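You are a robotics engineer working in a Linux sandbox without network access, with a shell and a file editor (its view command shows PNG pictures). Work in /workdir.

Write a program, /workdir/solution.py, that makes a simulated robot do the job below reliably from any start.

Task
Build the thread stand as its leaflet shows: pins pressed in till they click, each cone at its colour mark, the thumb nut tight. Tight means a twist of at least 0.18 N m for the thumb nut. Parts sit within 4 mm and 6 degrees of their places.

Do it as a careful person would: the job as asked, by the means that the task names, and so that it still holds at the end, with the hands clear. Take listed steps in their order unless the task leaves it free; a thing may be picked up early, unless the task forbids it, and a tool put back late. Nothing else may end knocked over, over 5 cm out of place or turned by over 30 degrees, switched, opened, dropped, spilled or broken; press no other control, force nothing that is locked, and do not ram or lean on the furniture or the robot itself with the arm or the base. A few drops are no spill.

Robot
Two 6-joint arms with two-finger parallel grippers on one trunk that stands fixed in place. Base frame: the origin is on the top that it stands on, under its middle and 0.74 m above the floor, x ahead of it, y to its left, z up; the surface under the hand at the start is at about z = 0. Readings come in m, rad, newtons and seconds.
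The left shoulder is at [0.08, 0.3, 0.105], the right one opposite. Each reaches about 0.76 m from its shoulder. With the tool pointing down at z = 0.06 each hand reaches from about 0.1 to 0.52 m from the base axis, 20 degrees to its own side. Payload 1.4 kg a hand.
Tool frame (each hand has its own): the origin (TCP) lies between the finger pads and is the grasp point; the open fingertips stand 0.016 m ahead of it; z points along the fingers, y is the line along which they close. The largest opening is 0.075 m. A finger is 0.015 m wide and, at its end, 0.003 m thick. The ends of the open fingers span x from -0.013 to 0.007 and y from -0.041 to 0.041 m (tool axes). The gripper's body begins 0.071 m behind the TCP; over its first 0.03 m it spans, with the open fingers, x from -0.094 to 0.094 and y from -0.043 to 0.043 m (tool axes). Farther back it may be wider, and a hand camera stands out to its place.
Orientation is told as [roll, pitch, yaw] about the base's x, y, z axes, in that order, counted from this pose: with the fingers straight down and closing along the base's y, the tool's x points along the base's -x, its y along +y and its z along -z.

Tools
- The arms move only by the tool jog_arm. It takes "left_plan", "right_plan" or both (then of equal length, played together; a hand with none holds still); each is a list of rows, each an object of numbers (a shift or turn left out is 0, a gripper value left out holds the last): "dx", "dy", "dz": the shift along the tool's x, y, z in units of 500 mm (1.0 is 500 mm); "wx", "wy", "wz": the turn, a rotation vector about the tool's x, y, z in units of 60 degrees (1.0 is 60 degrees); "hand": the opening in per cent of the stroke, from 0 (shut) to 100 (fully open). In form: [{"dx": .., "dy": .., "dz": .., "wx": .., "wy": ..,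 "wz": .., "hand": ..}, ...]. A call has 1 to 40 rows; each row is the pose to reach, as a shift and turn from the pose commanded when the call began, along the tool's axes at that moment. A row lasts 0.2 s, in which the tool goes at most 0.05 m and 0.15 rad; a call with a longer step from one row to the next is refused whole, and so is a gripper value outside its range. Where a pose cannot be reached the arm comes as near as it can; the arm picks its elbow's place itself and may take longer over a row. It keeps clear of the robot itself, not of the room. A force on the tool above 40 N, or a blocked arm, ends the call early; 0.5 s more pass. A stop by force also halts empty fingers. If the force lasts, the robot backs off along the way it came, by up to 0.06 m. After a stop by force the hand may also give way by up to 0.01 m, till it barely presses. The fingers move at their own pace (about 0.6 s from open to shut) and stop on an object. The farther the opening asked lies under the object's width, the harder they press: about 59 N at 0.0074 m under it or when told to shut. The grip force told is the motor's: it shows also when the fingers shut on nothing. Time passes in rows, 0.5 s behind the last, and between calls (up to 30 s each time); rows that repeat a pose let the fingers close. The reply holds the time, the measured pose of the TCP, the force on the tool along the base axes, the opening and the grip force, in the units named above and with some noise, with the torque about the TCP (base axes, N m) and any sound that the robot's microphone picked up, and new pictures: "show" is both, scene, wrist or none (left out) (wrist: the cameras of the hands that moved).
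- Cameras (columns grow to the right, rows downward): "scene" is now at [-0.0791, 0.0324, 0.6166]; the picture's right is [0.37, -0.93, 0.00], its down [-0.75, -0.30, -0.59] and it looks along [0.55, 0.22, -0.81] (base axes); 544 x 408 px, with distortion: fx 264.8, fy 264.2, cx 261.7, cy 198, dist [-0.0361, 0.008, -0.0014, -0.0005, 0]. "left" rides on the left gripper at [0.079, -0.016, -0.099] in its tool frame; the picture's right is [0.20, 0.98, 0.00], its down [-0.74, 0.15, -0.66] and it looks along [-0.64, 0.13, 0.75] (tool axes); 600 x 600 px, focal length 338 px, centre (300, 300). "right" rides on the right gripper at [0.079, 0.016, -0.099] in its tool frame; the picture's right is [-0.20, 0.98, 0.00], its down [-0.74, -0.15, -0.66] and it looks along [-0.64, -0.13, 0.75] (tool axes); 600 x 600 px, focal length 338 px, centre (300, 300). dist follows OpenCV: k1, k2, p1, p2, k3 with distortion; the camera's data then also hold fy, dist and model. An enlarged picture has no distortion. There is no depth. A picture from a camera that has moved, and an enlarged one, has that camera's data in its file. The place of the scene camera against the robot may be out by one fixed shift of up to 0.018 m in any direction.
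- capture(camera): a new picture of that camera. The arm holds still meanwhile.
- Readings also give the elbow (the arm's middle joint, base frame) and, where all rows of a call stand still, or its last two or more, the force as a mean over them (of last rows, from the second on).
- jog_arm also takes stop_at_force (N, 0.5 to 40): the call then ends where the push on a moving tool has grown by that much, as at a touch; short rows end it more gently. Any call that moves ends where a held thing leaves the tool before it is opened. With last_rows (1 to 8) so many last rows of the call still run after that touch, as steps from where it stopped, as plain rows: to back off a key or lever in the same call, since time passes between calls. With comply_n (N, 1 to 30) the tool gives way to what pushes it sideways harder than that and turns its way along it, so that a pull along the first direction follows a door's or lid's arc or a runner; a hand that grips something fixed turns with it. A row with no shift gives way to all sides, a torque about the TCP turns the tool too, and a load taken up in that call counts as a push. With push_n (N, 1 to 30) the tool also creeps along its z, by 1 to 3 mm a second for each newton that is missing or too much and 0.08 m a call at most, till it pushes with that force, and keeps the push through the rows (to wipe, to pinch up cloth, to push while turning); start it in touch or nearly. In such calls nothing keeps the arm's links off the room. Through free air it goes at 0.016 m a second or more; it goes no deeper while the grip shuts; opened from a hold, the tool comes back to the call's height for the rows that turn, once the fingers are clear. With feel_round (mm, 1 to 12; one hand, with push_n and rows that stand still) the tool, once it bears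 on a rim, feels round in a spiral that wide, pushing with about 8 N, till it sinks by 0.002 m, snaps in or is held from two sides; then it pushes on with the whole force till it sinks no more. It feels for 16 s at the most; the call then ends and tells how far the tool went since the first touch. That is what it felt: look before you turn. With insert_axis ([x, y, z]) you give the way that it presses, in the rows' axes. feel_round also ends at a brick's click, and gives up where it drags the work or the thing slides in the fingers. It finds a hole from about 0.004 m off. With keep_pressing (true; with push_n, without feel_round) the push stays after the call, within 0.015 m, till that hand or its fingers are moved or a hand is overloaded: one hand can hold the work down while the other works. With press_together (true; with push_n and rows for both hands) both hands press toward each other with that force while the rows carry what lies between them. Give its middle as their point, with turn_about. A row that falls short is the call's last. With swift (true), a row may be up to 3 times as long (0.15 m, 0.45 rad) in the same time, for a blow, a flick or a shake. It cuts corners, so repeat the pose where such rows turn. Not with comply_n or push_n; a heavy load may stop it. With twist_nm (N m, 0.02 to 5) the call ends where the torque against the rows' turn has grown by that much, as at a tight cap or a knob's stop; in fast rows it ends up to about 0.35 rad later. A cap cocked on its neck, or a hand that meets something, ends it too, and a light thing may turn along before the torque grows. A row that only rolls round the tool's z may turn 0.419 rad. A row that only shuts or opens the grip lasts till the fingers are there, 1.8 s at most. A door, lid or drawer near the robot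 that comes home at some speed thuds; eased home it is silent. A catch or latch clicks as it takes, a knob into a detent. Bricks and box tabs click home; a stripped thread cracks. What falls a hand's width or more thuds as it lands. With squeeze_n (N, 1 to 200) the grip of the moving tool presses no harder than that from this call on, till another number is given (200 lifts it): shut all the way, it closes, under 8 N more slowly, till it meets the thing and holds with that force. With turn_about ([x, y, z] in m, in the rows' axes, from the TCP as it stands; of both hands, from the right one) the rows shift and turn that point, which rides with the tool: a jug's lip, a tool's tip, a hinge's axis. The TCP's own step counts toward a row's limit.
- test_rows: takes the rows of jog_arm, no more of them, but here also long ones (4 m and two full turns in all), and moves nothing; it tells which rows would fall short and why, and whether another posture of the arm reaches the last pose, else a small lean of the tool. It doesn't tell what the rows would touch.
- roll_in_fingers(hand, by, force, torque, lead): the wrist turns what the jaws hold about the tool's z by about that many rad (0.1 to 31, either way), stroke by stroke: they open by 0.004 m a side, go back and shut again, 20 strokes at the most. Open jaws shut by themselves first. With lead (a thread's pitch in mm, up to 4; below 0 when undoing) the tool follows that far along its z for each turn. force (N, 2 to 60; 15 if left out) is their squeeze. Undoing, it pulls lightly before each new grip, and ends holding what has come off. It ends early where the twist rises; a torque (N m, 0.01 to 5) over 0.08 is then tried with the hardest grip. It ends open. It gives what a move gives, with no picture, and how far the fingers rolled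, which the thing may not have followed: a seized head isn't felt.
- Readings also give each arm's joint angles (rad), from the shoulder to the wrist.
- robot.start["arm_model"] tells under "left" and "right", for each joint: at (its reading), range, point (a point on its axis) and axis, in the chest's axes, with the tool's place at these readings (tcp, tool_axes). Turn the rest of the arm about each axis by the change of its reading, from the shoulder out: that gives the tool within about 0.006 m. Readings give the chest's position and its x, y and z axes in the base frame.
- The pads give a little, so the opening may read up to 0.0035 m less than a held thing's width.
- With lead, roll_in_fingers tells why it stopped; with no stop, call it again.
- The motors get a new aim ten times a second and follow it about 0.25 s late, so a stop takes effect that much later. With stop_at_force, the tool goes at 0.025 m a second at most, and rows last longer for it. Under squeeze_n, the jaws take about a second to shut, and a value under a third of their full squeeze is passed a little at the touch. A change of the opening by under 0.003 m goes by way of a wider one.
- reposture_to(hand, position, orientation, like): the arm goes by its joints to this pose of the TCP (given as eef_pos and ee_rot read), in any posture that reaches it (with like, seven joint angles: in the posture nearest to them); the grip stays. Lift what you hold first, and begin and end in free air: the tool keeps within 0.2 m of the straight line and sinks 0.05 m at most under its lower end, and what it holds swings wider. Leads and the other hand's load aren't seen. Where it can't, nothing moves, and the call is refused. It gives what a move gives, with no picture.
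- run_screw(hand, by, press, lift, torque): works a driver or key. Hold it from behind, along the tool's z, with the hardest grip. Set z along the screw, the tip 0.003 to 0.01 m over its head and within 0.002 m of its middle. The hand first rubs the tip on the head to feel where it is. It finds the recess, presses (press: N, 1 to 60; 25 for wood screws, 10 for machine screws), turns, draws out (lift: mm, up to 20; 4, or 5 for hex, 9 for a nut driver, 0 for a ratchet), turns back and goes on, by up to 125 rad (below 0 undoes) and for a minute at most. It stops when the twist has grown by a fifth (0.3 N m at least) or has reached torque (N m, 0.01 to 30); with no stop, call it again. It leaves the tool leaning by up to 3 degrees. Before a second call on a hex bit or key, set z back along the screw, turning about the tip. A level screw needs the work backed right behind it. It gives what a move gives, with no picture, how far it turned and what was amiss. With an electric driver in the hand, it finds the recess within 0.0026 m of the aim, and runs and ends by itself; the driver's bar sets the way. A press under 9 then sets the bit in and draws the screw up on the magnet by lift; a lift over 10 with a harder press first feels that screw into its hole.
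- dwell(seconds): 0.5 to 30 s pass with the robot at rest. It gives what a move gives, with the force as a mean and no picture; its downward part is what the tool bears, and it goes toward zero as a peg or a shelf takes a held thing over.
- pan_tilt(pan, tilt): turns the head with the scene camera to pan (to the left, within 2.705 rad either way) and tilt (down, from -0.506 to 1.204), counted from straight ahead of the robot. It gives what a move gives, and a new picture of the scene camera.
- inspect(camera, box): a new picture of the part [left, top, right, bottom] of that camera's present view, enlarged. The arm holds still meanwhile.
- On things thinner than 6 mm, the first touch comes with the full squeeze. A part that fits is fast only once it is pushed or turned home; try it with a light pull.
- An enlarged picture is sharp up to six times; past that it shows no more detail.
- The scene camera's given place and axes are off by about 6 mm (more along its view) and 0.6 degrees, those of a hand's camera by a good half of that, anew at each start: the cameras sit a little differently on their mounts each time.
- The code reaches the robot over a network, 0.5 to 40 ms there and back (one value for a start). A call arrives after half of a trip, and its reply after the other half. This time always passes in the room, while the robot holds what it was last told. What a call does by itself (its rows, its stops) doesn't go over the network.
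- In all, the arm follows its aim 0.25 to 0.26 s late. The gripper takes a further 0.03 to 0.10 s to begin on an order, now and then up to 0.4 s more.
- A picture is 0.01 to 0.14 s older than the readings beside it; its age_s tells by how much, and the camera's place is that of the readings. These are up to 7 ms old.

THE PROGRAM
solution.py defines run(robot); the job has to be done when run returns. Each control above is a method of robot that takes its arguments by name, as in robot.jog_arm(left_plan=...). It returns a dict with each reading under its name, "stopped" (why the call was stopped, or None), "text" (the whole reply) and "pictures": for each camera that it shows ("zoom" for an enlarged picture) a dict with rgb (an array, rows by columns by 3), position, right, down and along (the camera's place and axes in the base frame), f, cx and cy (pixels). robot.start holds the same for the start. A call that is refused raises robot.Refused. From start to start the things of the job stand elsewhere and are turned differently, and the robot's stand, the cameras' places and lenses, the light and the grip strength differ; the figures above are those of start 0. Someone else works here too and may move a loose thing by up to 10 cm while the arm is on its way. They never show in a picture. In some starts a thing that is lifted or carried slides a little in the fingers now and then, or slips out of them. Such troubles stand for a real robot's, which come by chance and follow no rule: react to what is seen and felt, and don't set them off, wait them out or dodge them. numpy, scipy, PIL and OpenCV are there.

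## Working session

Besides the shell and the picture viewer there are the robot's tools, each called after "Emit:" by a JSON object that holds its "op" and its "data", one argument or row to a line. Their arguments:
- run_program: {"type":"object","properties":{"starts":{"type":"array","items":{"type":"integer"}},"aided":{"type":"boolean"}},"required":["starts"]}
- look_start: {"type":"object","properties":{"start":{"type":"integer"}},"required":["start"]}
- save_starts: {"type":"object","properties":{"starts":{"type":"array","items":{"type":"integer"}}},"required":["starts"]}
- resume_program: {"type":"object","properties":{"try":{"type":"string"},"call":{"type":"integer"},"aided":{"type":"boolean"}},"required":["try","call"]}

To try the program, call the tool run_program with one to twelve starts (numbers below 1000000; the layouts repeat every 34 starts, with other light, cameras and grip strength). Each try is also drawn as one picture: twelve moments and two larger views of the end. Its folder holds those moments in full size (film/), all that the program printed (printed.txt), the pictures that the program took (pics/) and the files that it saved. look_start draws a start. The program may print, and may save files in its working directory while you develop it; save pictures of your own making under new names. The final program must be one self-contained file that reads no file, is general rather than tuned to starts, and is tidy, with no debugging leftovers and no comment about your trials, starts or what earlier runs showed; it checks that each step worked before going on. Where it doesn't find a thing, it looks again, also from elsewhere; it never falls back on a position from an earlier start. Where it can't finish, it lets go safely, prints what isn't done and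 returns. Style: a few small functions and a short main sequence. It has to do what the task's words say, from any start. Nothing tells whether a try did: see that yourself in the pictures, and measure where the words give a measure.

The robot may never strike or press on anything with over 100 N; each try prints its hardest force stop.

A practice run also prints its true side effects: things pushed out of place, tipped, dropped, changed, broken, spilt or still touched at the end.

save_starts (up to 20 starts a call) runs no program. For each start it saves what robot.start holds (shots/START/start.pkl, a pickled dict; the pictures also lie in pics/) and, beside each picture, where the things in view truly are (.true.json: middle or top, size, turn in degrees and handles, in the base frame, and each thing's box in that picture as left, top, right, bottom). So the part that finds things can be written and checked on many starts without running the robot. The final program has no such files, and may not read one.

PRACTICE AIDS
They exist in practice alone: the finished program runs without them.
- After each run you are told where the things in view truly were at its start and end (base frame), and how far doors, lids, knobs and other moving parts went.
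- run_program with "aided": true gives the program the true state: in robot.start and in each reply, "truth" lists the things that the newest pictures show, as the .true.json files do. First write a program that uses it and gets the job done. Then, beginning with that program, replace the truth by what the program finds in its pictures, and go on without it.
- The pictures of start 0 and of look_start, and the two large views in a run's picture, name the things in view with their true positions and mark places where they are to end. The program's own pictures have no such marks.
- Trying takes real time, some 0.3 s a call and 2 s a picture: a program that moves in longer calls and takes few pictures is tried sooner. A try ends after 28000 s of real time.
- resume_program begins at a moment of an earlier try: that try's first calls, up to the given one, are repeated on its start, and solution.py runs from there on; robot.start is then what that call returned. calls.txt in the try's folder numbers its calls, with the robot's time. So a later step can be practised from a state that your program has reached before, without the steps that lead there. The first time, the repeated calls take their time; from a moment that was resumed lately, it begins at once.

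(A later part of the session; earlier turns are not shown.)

View /workdir/runs/023_start55/film.png

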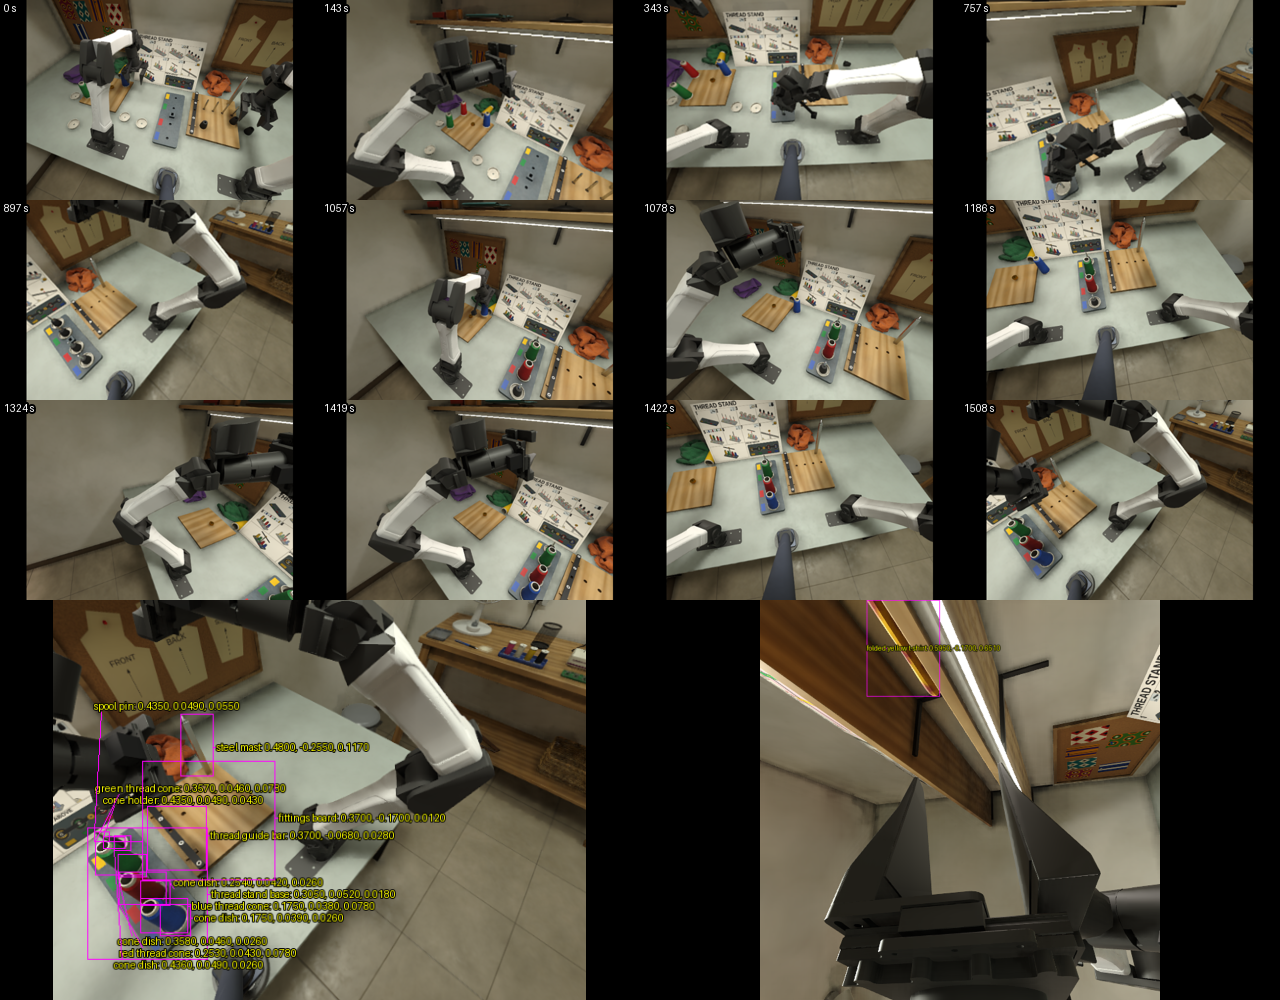

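```bash
cd /workdir && wc -l src/* && cat src/10_geometry.py src/20_solids.py src/25_parts.py
```

```text
   217 src/10_geometry.py
    58 src/20_solids.py
   194 src/25_parts.py
   141 src/30_belief.py
   173 src/35_vision.py
   162 src/40_world.py
   247 src/45_arm.py
    93 src/50_grips.py
   306 src/55_finding.py
   230 src/60_handling.py
   238 src/70_fitting.py
   167 src/80_main.py
    49 src/exp0.py
    18 src/kin0.py
    28 src/kin1.py
  2321 total
"""Builds the thread stand: pins, dishes, holders, cones, mast, guide bar and thumb nut, in the leaflet's order.

The arms are soft and their readings are off, so every picture feeds one Kalman filter that holds the errors of
the arms and cameras together with the poses of the parts. Poses are 4 x 4 matrices; units are m, rad and N.
"""
from collections import namedtuple
from contextlib import suppress
from functools import cache, cached_property

import cv2
import numpy as np
from numpy.linalg import inv, norm
from scipy.optimize import linear_sum_assignment
from scipy.sparse.csgraph import dijkstra
from scipy.spatial.transform import Rotation

MM = 1e-3
DEG = np.pi / 180
UP = np.array([0.0, 0.0, 1.0])
DOWN = np.diag([-1.0, 1.0, -1.0])


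class Failed(Exception):
    """A step did not work out."""


class Stopped(Failed):
    """A move ended early."""


# ---------------------------------------------------------------- geometry

def turn(axis, angle):
    """Rotation matrices about a coordinate axis, for one angle or many."""
    angle = np.asarray(angle, float)
    i, j = (axis + 1) % 3, (axis + 2) % 3
    R = np.zeros(angle.shape + (3, 3))
    R[..., axis, axis] = 1
    R[..., i, i] = R[..., j, j] = np.cos(angle)
    R[..., j, i] = np.sin(angle)
    R[..., i, j] = -np.sin(angle)
    return R


def pose(p=(0, 0, 0), R=np.eye(3)):
    p = np.asarray(p, float)
    T = np.zeros(np.broadcast_shapes(p.shape[:-1], R.shape[:-2]) + (4, 4))
    T[..., :3, :3], T[..., :3, 3], T[..., 3, 3] = R, p, 1
    return T


def spin(angle):
    return pose(R=turn(2, angle))


def shifted(T, shift):
    return pose(T[..., :3, 3] + shift, T[..., :3, :3])


def nudge(x):
    """The pose for a six-vector of shift and rotation vector."""
    x = np.asarray(x, float)
    R = Rotation.from_rotvec(x[..., 3:].reshape(-1, 3)).as_matrix()
    return pose(x[..., :3], R.reshape(x.shape[:-1] + (3, 3)))


def six(T):
    """The six-vector of a pose; undoes nudge."""
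    w = Rotation.from_matrix(T[..., :3, :3].reshape(-1, 3, 3)).as_rotvec()
    return np.concatenate([T[..., :3, 3], w.reshape(T.shape[:-2] + (3,))], -1)


def carry(T, points):
    """Points (N x 3) taken through one pose or many."""
    return np.asarray(points, float) @ np.swapaxes(T[..., :3, :3], -1, -2) + T[..., None, :3, 3]


def point(T, p):
    return T[..., :3, :3] @ np.asarray(p, float) + T[..., :3, 3]


def unit(v):
    return v / np.maximum(norm(v, axis=-1, keepdims=True), 1e-12)


def wrap(angle, period=2 * np.pi):
    return (angle + period / 2) % period - period / 2


def heading(v):
    return np.arctan2(v[..., 1], v[..., 0])


def tilt(T):
    return np.arccos(np.clip(T[..., 2, 2], -1, 1))


def between(A, B, shares):
    """Poses on the straight way from A to B."""
    return A @ nudge(np.outer(shares, six(inv(A) @ B)))


@cache
def ring(count):
    angles = np.arange(count) * 2 * np.pi / count
    return np.c_[np.cos(angles), np.sin(angles), np.zeros(count)]


# ---------------------------------------------------------------- the arm's make

SIDE = {"left": 1, "right": -1}
OTHER = {"left": "right", "right": "left"}
UPPER_ARM, FOREARM, WRIST, TOOL = 0.264, np.array([0.245, 0, 0.06]), 0.074, np.array([0.044, 0, 0.1663])
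LOWEST = np.array([-2.58, -1.535, 0.45, -1.535, -1.40, -2.059])
HIGHEST = np.array([2.58, 2.059, 3.054, 1.535, 1.40, 2.059])
STROKE = 0.075


def shoulder(hand):
    return np.array([0.06, 0.3 * SIDE[hand], 0.105])


def chain(hand, q):
    """Tool pose, joint places and joint axes for joint angles (..., 6)."""
    q = np.asarray(q, float)
    R0 = turn(2, q[..., 0])
    R1 = R0 @ turn(1, q[..., 1])
    R2 = R1 @ turn(1, q[..., 2] - np.pi / 2)
    R3 = R2 @ turn(1, q[..., 3] - np.pi / 2)
    R = R3 @ turn(0, q[..., 4]) @ DOWN @ turn(2, q[..., 5])
    p1 = shoulder(hand) + 0.02 * R0[..., 0]
    p2 = p1 + UPPER_ARM * R1[..., 2]
    p3 = p2 + R2 @ FOREARM
    p4 = p3 - WRIST * R3[..., 2]
    places = np.stack([p1 - 0.02 * R0[..., 0], p1, p2, p3, p4, p4], -2)
    axes = np.stack([R0[..., 2], R0[..., 1], R0[..., 1], R0[..., 1], R3[..., 0], R[..., 2]], -2)
    return pose(p4 + R @ TOOL, R), places, axes


def forward(hand, q):
    return chain(hand, q)[0]


def jacobian(hand, q):
    T, places, axes = chain(hand, q)
    return np.vstack([np.cross(axes, T[:3, 3] - places).T, axes.T])


def inverse(hand, T):
    """Joint angles for tool poses; a pose out of reach gives an elbow angle outside its range."""
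    R = T[..., :3, :3]
    w = T[..., :3, 3] - R @ TOOL - shoulder(hand)
    swing = heading(w)
    local = turn(2, -swing) @ R
    sway = np.arcsin(np.clip(local[..., 1, 2], -1, 1))
    pitch = np.arctan2(-local[..., 0, 2], -local[..., 2, 2])
    roll = heading((np.swapaxes(turn(1, pitch) @ turn(0, sway) @ DOWN, -1, -2) @ local)[..., 0])
    out = np.hypot(w[..., 0], w[..., 1]) - 0.02 + WRIST * np.sin(pitch)
    high = w[..., 2] + WRIST * np.cos(pitch)
    fore = norm(FOREARM)
    bend = np.arccos(np.clip((out ** 2 + high ** 2 - UPPER_ARM ** 2 - fore ** 2) / (2 * UPPER_ARM * fore), -1, 1))
    lift = np.arctan2(out, high) - np.arctan2(fore * np.sin(bend), UPPER_ARM + fore * np.cos(bend))
    elbow = bend + np.arctan2(FOREARM[2], FOREARM[0])
    return np.stack([swing, lift, elbow, pitch + np.pi - lift - elbow, sway, roll], -1)


def leeway(q):
    """How far the joints are from the ends of their ranges, and the wrist from the arm's upright axis."""
    a, b, c = np.moveaxis(np.cumsum(q[..., 1:4], -1), -1, 0)
    out = 0.02 + UPPER_ARM * np.sin(a) + FOREARM[0] * np.sin(b) - FOREARM[2] * np.cos(b) + WRIST * np.sin(c)
    return np.minimum(np.minimum(q - LOWEST, HIGHEST - q).min(-1), (out - 0.07) * 6)


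def weight_torques(T, places, axes):
    """Rough torques of the arm's own weight about its joints."""
    middles = np.concatenate([(places[..., 1:5, :] + places[..., 2:6, :]) / 2,
                              point(T, [-0.03, 0, -0.09])[..., None, :]], -2)
    weights = np.triu(np.ones((6, 5)), -1) * [12.7, 9.8, 4.4, 3.4, 6.9]
    levers = weights @ middles - weights.sum(1)[:, None] * places
    return (np.cross(levers, -UP) * axes).sum(-1)


def finger_balls():
    """Balls (x, y, z, radius) that fill the finger on the +y side of the shut gripper."""
    balls = []
    for z, thick, back, count in ((14.3, 3.4, -7, 3), (8, 5, -12, 3), (0, 7, -20, 4), (-10, 9, -29, 4),
                                  (-22, 13, -39, 4), (-36, 19, -52, 4), (-52, 26, -70, 4), (-66, 30, -97, 5)):
        balls += [(x, thick / 2, z, thick / 2) for x in np.linspace(8 - thick * 0.45, back + thick * 0.45, count)]
    return np.array(balls) * MM


FINGER_BALLS = finger_balls()
BODY_BALLS = np.array([(x, y, -81, 14) for x in (-84, -64, -44, -24, -4) for y in (-33, -11, 11, 33)]
                      + [(-44, 0, -115, 33), (-44, 0, -145, 33), (-84, 0, -103, 20)]) * MM
CAMERA_BALLS = np.array([(0, 5, -124, 11), (20, 8, -121, 11), (40, 11, -119, 11), (60, 14, -116, 11),
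                         (87, 17, -110, 23)]) * MM
LINK_RADII = np.array([48, 48, 48, 48, 62, 44, 40, 40, 40, 40, 46, 42, 48]) * MM


def hand_balls(hand, width):
    finger = FINGER_BALLS + [0, width / 2, 0, 0]
    return np.vstack([finger, finger * [1, -1, 1, 1], BODY_BALLS, CAMERA_BALLS * [1, -SIDE[hand], 1, 1]])


def arm_balls(hand, q, width, load=None):
    """Centres (..., N, 3) and radii of balls that fill the links, then the hand, then its load."""
    T, places, axes = chain(hand, q)
    p1, p2, p3, p4 = (places[..., k, :] for k in (1, 2, 3, 4))
    links = [p1 + (p2 - p1) * share for share in (0.1, 0.32, 0.55, 0.78, 1)]
    links += [p2 + (p3 - p2) * share for share in (0.22, 0.38, 0.54, 0.7, 0.85, 1)]
    links += [p4, p4 + 0.066 * axes[..., 4, :]]
    local = hand_balls(hand, width)
    if load is not None:
        local = np.vstack([local, load])
    return np.concatenate([np.stack(links, -2), carry(T, local[:, :3])], -2), np.r_[LINK_RADII, local[:, 3]]


# ---------------------------------------------------------------- solids, each as 14 planes that face outward

def frustum(z0, r0, z1, r1):
    normals = unit(ring(12) + UP * (r0 - r1) / (z1 - z0))
    sides = np.c_[normals, -(normals * (ring(12) * r0 + UP * z0)).sum(1) * MM]
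    return np.vstack([sides, [0, 0, 1, -z1 * MM], [0, 0, -1, z0 * MM]])


def wrapped(corners, normals):
    normals = unit(np.resize(np.array(normals, float), (14, 3)))
    return np.c_[normals, -(normals @ np.transpose(corners)).max(1) * MM]


def block(xs, ys, zs):
    return wrapped([(x, y, z) for x in xs for y in ys for z in zs], np.vstack([ring(8), ring(4) + UP, UP, -UP]))


def placed(solids, T):
    return np.asarray(solids) @ inv(T)


def distance(points, solids):
    """Distance of points (..., 3) from the nearest solid, below zero inside."""
    flat = points.reshape(-1, 3).astype("f4")
    planes = solids.transpose(1, 0, 2).reshape(-1, 4).astype("f4")
    depths = planes[:, :3] @ flat.T + planes[:, 3:]
    return depths.reshape(14, len(solids), -1).max(0).min(0).reshape(points.shape[:-1])


def hidden(eye, points, solids, grown=0.0):
    """Which points lie behind a solid as seen from the eye."""
    at_eye = (solids[..., :3] @ eye + solids[..., 3] - grown)[..., None].astype("f4")
    rate = solids[..., :3].astype("f4") @ (points - eye).T.astype("f4") + 1e-12
    near = ~((at_eye[..., 0] > 0) & ((at_eye + rate).min(2, initial=1) > 0)).any(1)
    at_eye, rate = at_eye[near], rate[near]
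    share = -at_eye / rate
    enter = np.where(rate < 0, share, 0).max(1)
    leave = np.where(rate > 0, share, 1).min(1)
    return (np.maximum(enter, 0) < np.minimum(leave, 1)).any(0)


def sight_gap(eye, points, centres, radii):
    """By how much the lines of sight to points (N x 3) clear balls (..., M, 3)."""
    rays = points - eye
    along = np.clip((centres - eye) @ unit(rays).T, 0, norm(rays, axis=1))
    square = ((centres - eye) ** 2).sum(-1)[..., None] - 2 * along * ((centres - eye) @ unit(rays).T) + along ** 2
    return (np.sqrt(np.maximum(square, 0)) - radii[:, None]).min(-2)


def hand_solids(width):
    """The fingers and the gripper's body in the tool frame."""
    corners = np.array([(7, 0, 16), (7, 3, 16), (-6, 0, 16), (-6, 3, 16), (9, 0, -68), (9, 27, -68),
                        (-84, 0, -68), (-84, 34, -68)]) + [0, width / 2 / MM, 0]
    normals = np.array([(1, 0, 0.024), (0, -1, 0), (0, 1, 0.286), (0.07, 1, 0.286), (-1, 0, 0.93), UP, -UP])
    return np.array([wrapped(corners * [1, side, 1], normals * [1, side, 1]) for side in (1, -1)]
                    + [block((-97, 9), (-48, 48), (-170, -62))])


# ---------------------------------------------------------------- the parts' make (lengths in the tables are mm)

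# How the inside of an edge differs from its outside: weights on log red, log green, log blue and saturation.
DARK, LIGHT, VIVID, ANY = (-.33, -.33, -.33, 0), (.33, .33, .33, 0), (0, 0, 0, .6), (0, 0, 0, 0)
BRASS, WOOD = (.1, -.2, -.6, 0), (.5, 0, -.6, 0)
THREAD = {"yellow": (.3, .3, -.6, .1), "green": (-.5, .5, 0, .1), "red": (.6, -.6, 0, .1), "blue": (-.5, -.1, .6, .1)}

BASE_TOP, SOCKET_TOP, RACK_TOP, BOARD_TOP = 0.018, 0.035, 0.016, 0.012
HOLES = (-0.13, -0.052, 0.052, 0.13)
MARK_Y = -0.051
RACK_PINS = [(0.035, y, 0.004) for y in (0.05, 0, -0.05, -0.1)]
RACK_MAST, RACK_BAR = (0.11, -0.085, 0.004), (0, 0.102, 0.024)


def edge(points, along, inward, shade):
    """Rows of edge points: place, direction along the edge, direction to its inside, and the shade."""
    rows = np.empty((len(points), 13))
    rows[:, :3], rows[:, 3:6], rows[:, 6:9], rows[:, 9:] = points * MM, along, inward, shade
    return rows


def line_edge(a, b, inward, shade, count):
    return edge(a + np.outer((np.arange(count) + 0.5) / max(count, 1), np.subtract(b, a)), unit(np.subtract(b, a)), inward, shade)


def circle_edge(centre, radius, shade, count, inward=-1, upward=0):
    return edge(centre + radius * ring(count), ring(count)[:, (1, 0, 2)] * (-1, 1, 0), inward * ring(count) + upward * UP, shade)


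def bore(eye, radius, height, count, least_slope=0.25):
    """The end of a dark bore along the axis that faces the eye."""
    end = UP * height * (eye[2] > 0)
    return circle_edge(end, radius, DARK, count * (abs(unit(eye - end * MM)[2]) > least_slope))


def oblong_edge(centre, half_x, half_y, shade, count_x, count_y, corner=0):
    rows = []
    for s in (1, -1):
        rows.append(line_edge(np.add(centre, (corner - half_x, s * half_y, 0)),
                              np.add(centre, (half_x - corner, s * half_y, 0)), (0, -s, 0), shade, count_x))
        rows.append(line_edge(np.add(centre, (s * half_x, corner - half_y, 0)),
                              np.add(centre, (s * half_x, half_y - corner, 0)), (-s, 0, 0), shade, count_y))
    return np.vstack(rows)


def turned_outline(eye, profile, shade, step, count=24):
    """Outline of a convex turned body, whose profile lists (z, radius), as seen from the eye."""
    eye = eye / MM
    full = np.array([(profile[0][0], 0)] + list(profile) + [(profile[-1][0], 0)], float)
    slopes = unit(np.diff(full, axis=0))
    facing = [dz * (ring(count) @ eye - r) - dr * (eye[2] - z) > 0 for (z, r), (dz, dr) in zip(full, slopes)]
    rows = []
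    for k, (z, r) in enumerate(profile):
        dz, dr = slopes[k] + slopes[k + 1]
        rows.append(circle_edge(UP * z, r, shade, count, -dz, dr)[facing[k] != facing[k + 1]])
    for (z0, r0), (z1, r1), (dz, dr) in zip(profile, profile[1:], slopes[1:]):
        cosine = (r0 + dr / dz * (eye[2] - z0)) / max(norm(eye[:2]), 1e-6)
        if abs(cosine) < 1:
            for side in (1, -1):
                out = turn(2, heading(eye) + side * np.arccos(cosine))[:, 0]
                rows.append(line_edge(out * r0 + UP * z0, out * r1 + UP * z1, -out, shade, int((z1 - z0) / step) + 1))
    return np.vstack(rows)


def block_outline(eye, centre, half, shade, counts, creases=False):
    """Outline of a block as seen from the eye, if asked with the creases between the faces that show."""
    rows, axes = [], np.diag(half).astype(float)
    for k in range(3):
        for a in (axes[k - 1], -axes[k - 1]):
            for b in (axes[k - 2], -axes[k - 2]):
                middle = centre + a + b
                least, most = np.sort(unit(np.array([a, b])) @ unit(eye / MM - middle))
                if least <= 0 < most or creases and least > 0.13:
                    rows.append(line_edge(middle - axes[k], middle + axes[k], -unit(a) - unit(b), shade, counts[k]))
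    return np.vstack(rows)


def finger_edges(width):
    """Outline of the open fingers in the tool frame, as their own camera sees it."""
    corners = np.array([(7.4, 11.4, -25.4), (7.4, 7.8, -17.4), (6.8, 5.9, -9.4), (6.7, 2.9, 8.6), (6.9, 1.9, 13),
                        (6.4, 1.2, 14.4), (5.3, -0.25, 14.9), (-4.7, -0.3, 14.9), (-12.1, -0.3, 6.6),
                        (-19, -0.3, -1.4), (-32.8, 0.6, -17.4), (-54, 1.9, -41.4)]) + [0, width / 2 / MM, 0]
    inward = np.repeat([(0, -1, 0), (-1, 0, -1), (0, 1, 0)], [4, 2, 5], axis=0)
    return np.vstack([line_edge(a * side, b * side, to * side, DARK, int(2 + norm(a - b) / 5))
                      for side in ([1, 1, 1], [1, -1, 1]) for a, b, to in zip(corners, corners[1:], inward)])


def base_edges(eye, colour):
    rows = [oblong_edge((0, 0, 35), 8.2, 6.2, DARK, 4, 3)]
    for x in np.array(HOLES) / MM:
        rows += [circle_edge((x, 0, 18), 6.2, DARK, 16), oblong_edge((x, MARK_Y / MM, 18), 20, 10, VIVID, 7, 4)]
    rim = oblong_edge((0, -8, 18), 165, 60, DARK, 20, 6, corner=14)
    return rows + [rim[((eye - rim[:, :3]) * rim[:, 6:9]).sum(1) > 0.02]]


def rack_edges(eye, colour):
    return [block_outline(eye, (0, 0, 8), (145, 125, 8), WOOD, (30, 26, 0))] + [
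        circle_edge((x / MM, y / MM, 16), 6.3, DARK, 10) for x, y, _ in RACK_PINS]


def board_edges(eye, colour):
    return [block_outline(eye, (0, 0, 6), (130, 125, 6), WOOD, (26, 26, 0))]


def pin_edges(eye, colour):
    return [turned_outline(eye, [(0, 5), (1, 6), (12, 6)], DARK, 1.5, 40),
            turned_outline(eye, [(12, 4), (88, 4), (96, 2)], ANY, 3, 0)]


def dish_edges(eye, colour):
    count = 56 * (eye[2] - 0.013 > 0.15 * norm(eye))
    return [turned_outline(eye, [(0, 29), (13, 29)], ANY, 4, 40), bore(eye, 4.6, 3.5, 16, 0.45),
            circle_edge(UP * 13, 29, LIGHT, count), circle_edge(UP * 13, 26.5, LIGHT, count, 1)]


def holder_edges(eye, colour):
    return [turned_outline(eye, [(0, 17.5), (10.5, 17.4), (40, 11.8)], DARK, 2, 56), bore(eye, 4.55, 40, 24)]


def cone_edges(eye, colour):
    rows = [turned_outline(eye, [(6, 22), (9.5, 24.5), (97.5, 18.8), (103, 14)], THREAD[colour], 3, 36),
            circle_edge(UP * 103, 14, THREAD[colour], 20, 1, -1),
            turned_outline(eye, [(0, 24.5), (2.5, 24.5)], ANY, 4, 32),
            turned_outline(eye, [(100, 14.2), (110, 13.5)], ANY, 4, 20)]
    if eye[2] - 0.11 > 0.1 * norm(eye):
        rows.append(circle_edge(UP * 110, 11, DARK, 20))
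    if eye[2] < -0.1 * norm(eye):
        rows.append(circle_edge(UP * 0, 18, DARK, 28))
    return rows


def mast_edges(eye, colour):
    return [block_outline(eye, (0, 0, 102.5), (8, 6, 102.5), ANY, (8, 6, 34), creases=True),
            block_outline(eye, (0, 0, 208.5), (5, 5, 3.5), ANY, (0, 0, 4)),
            turned_outline(eye, [(212, 3), (223.5, 3), (225, 2)], ANY, 2, 16)]


def bar_edges(eye, colour):
    face, count = 8 * (eye[2] > 0), int(abs(eye[2]) > 0.2 * norm(eye))
    rows = [block_outline(eye, (0, 0, 4), (136, 9, 4), ANY, (40, 0, 0), creases=True),
            oblong_edge(UP * face, 5.4, 5.4, DARK, 3 * count, 4 * count)]
    return rows + [circle_edge((x / MM, 0, face), 6, LIGHT, 12 * count) for x in HOLES]


def nut_edges(eye, colour):
    shade = BRASS if abs(unit(eye)[2]) > 0.35 else ANY
    wheel, collar = (turned_outline(eye, [(low, r), (high, r)], shade, 2, 4 * round(r)) for low, high, r in ((5, 15, 13.8), (0, 5, 7)))
    return [wheel, collar[collar[:, 2] < 0.004], bore(eye, 3.2, 15, 24)]


def column(heights, radii):
    return [(0, 0, z, r) for z, r in np.broadcast(heights, radii)]


# For each kind: its edges, the solids that hold it and balls (x, y, z, radius) that fill it.
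KINDS = {
    "base": (base_edges, [block((-165, 165), (-68, 52), (0, 18)), block((-15, 15), (-14, 14), (18, 35))],
             [(x, -8, 10, 60) for x in (-120, 0, 120)]),
    "rack": (rack_edges, [block((-145, 145), (-125, 125), (0, 16))]
             + [block((x - 6, x + 6), (84, 120), (16, 24)) for x in (-90, 90)], column(8, 180)),
    "board": (board_edges, [block((-130, 130), (-125, 125), (0, 12))], column(6, 160)),
    "pin": (pin_edges, [frustum(0, 6, 12, 6), frustum(12, 4, 96, 4)], column(np.linspace(6, 91, 11), 5)),
    "dish": (dish_edges, [frustum(0, 29, 13, 29)], [(x, y, 6.5, 6.5) for x, y, _ in 23 * ring(16)]),
    "holder": (holder_edges, [frustum(0, 17.5, 10, 17.4), frustum(10, 17.4, 40, 11.8)], [(x, y, 7, 7) for x, y, _ in 11 * ring(8)] + column(28, 14)),
    "cone": (cone_edges, [frustum(0, 25, 98, 18.8), frustum(98, 14.4, 110, 13.6)],
             [(x, y, 9, 9) for x, y, _ in 17 * ring(8)] + column([26, 46, 65, 82, 97], [24, 23, 21.5, 20, 17])),
    "mast": (mast_edges, [block((-8, 8), (-6, 6), (0, 205)), frustum(205, 3, 225, 3)],
             column(np.linspace(9, 217, 17), 9)),
    "bar": (bar_edges, [block((-142, 142), (-9, 9), (0, 8))],
            [(x, y, 4, 5) for x in np.linspace(-138, 138, 21) for y in (-5, 5)]),
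    "nut": (nut_edges, [frustum(5, 14, 15, 14)], [(x, y, 7.5, 7.5) for x, y, _ in 7 * ring(6)]),
}


class Part:
    """A thing of the job. Its pose is kept in the frame of its parent: the room (None), a hand or another part."""

    def __init__(self, kind, colour=None):
        self.kind, self.colour = kind, colour
        self.name = f"{colour} {kind}" if colour else kind
        self.solids = np.array(KINDS[kind][1])
        self.balls = np.array(KINDS[kind][2], float) * MM
        self.middle = (self.balls[:, :3].min(0) + self.balls[:, :3].max(0)) / 2
        self.size = (norm(self.balls[:, :3] - self.middle, axis=1) + self.balls[:, 3]).max()
        self.parent, self.anchor, self.astray, self.fitted = None, np.eye(4), False, False

    def edges(self, eye):
        """The edge rows that the part doesn't hide itself, for an eye given in the part's frame."""
        rows = np.vstack(KINDS[self.kind][0](eye, self.colour))
        if self.kind == "dish":
            return rows
        return rows[~hidden(eye, rows[:, :3] + 0.003 * unit(eye - rows[:, :3]), self.solids, -0.001)]
```

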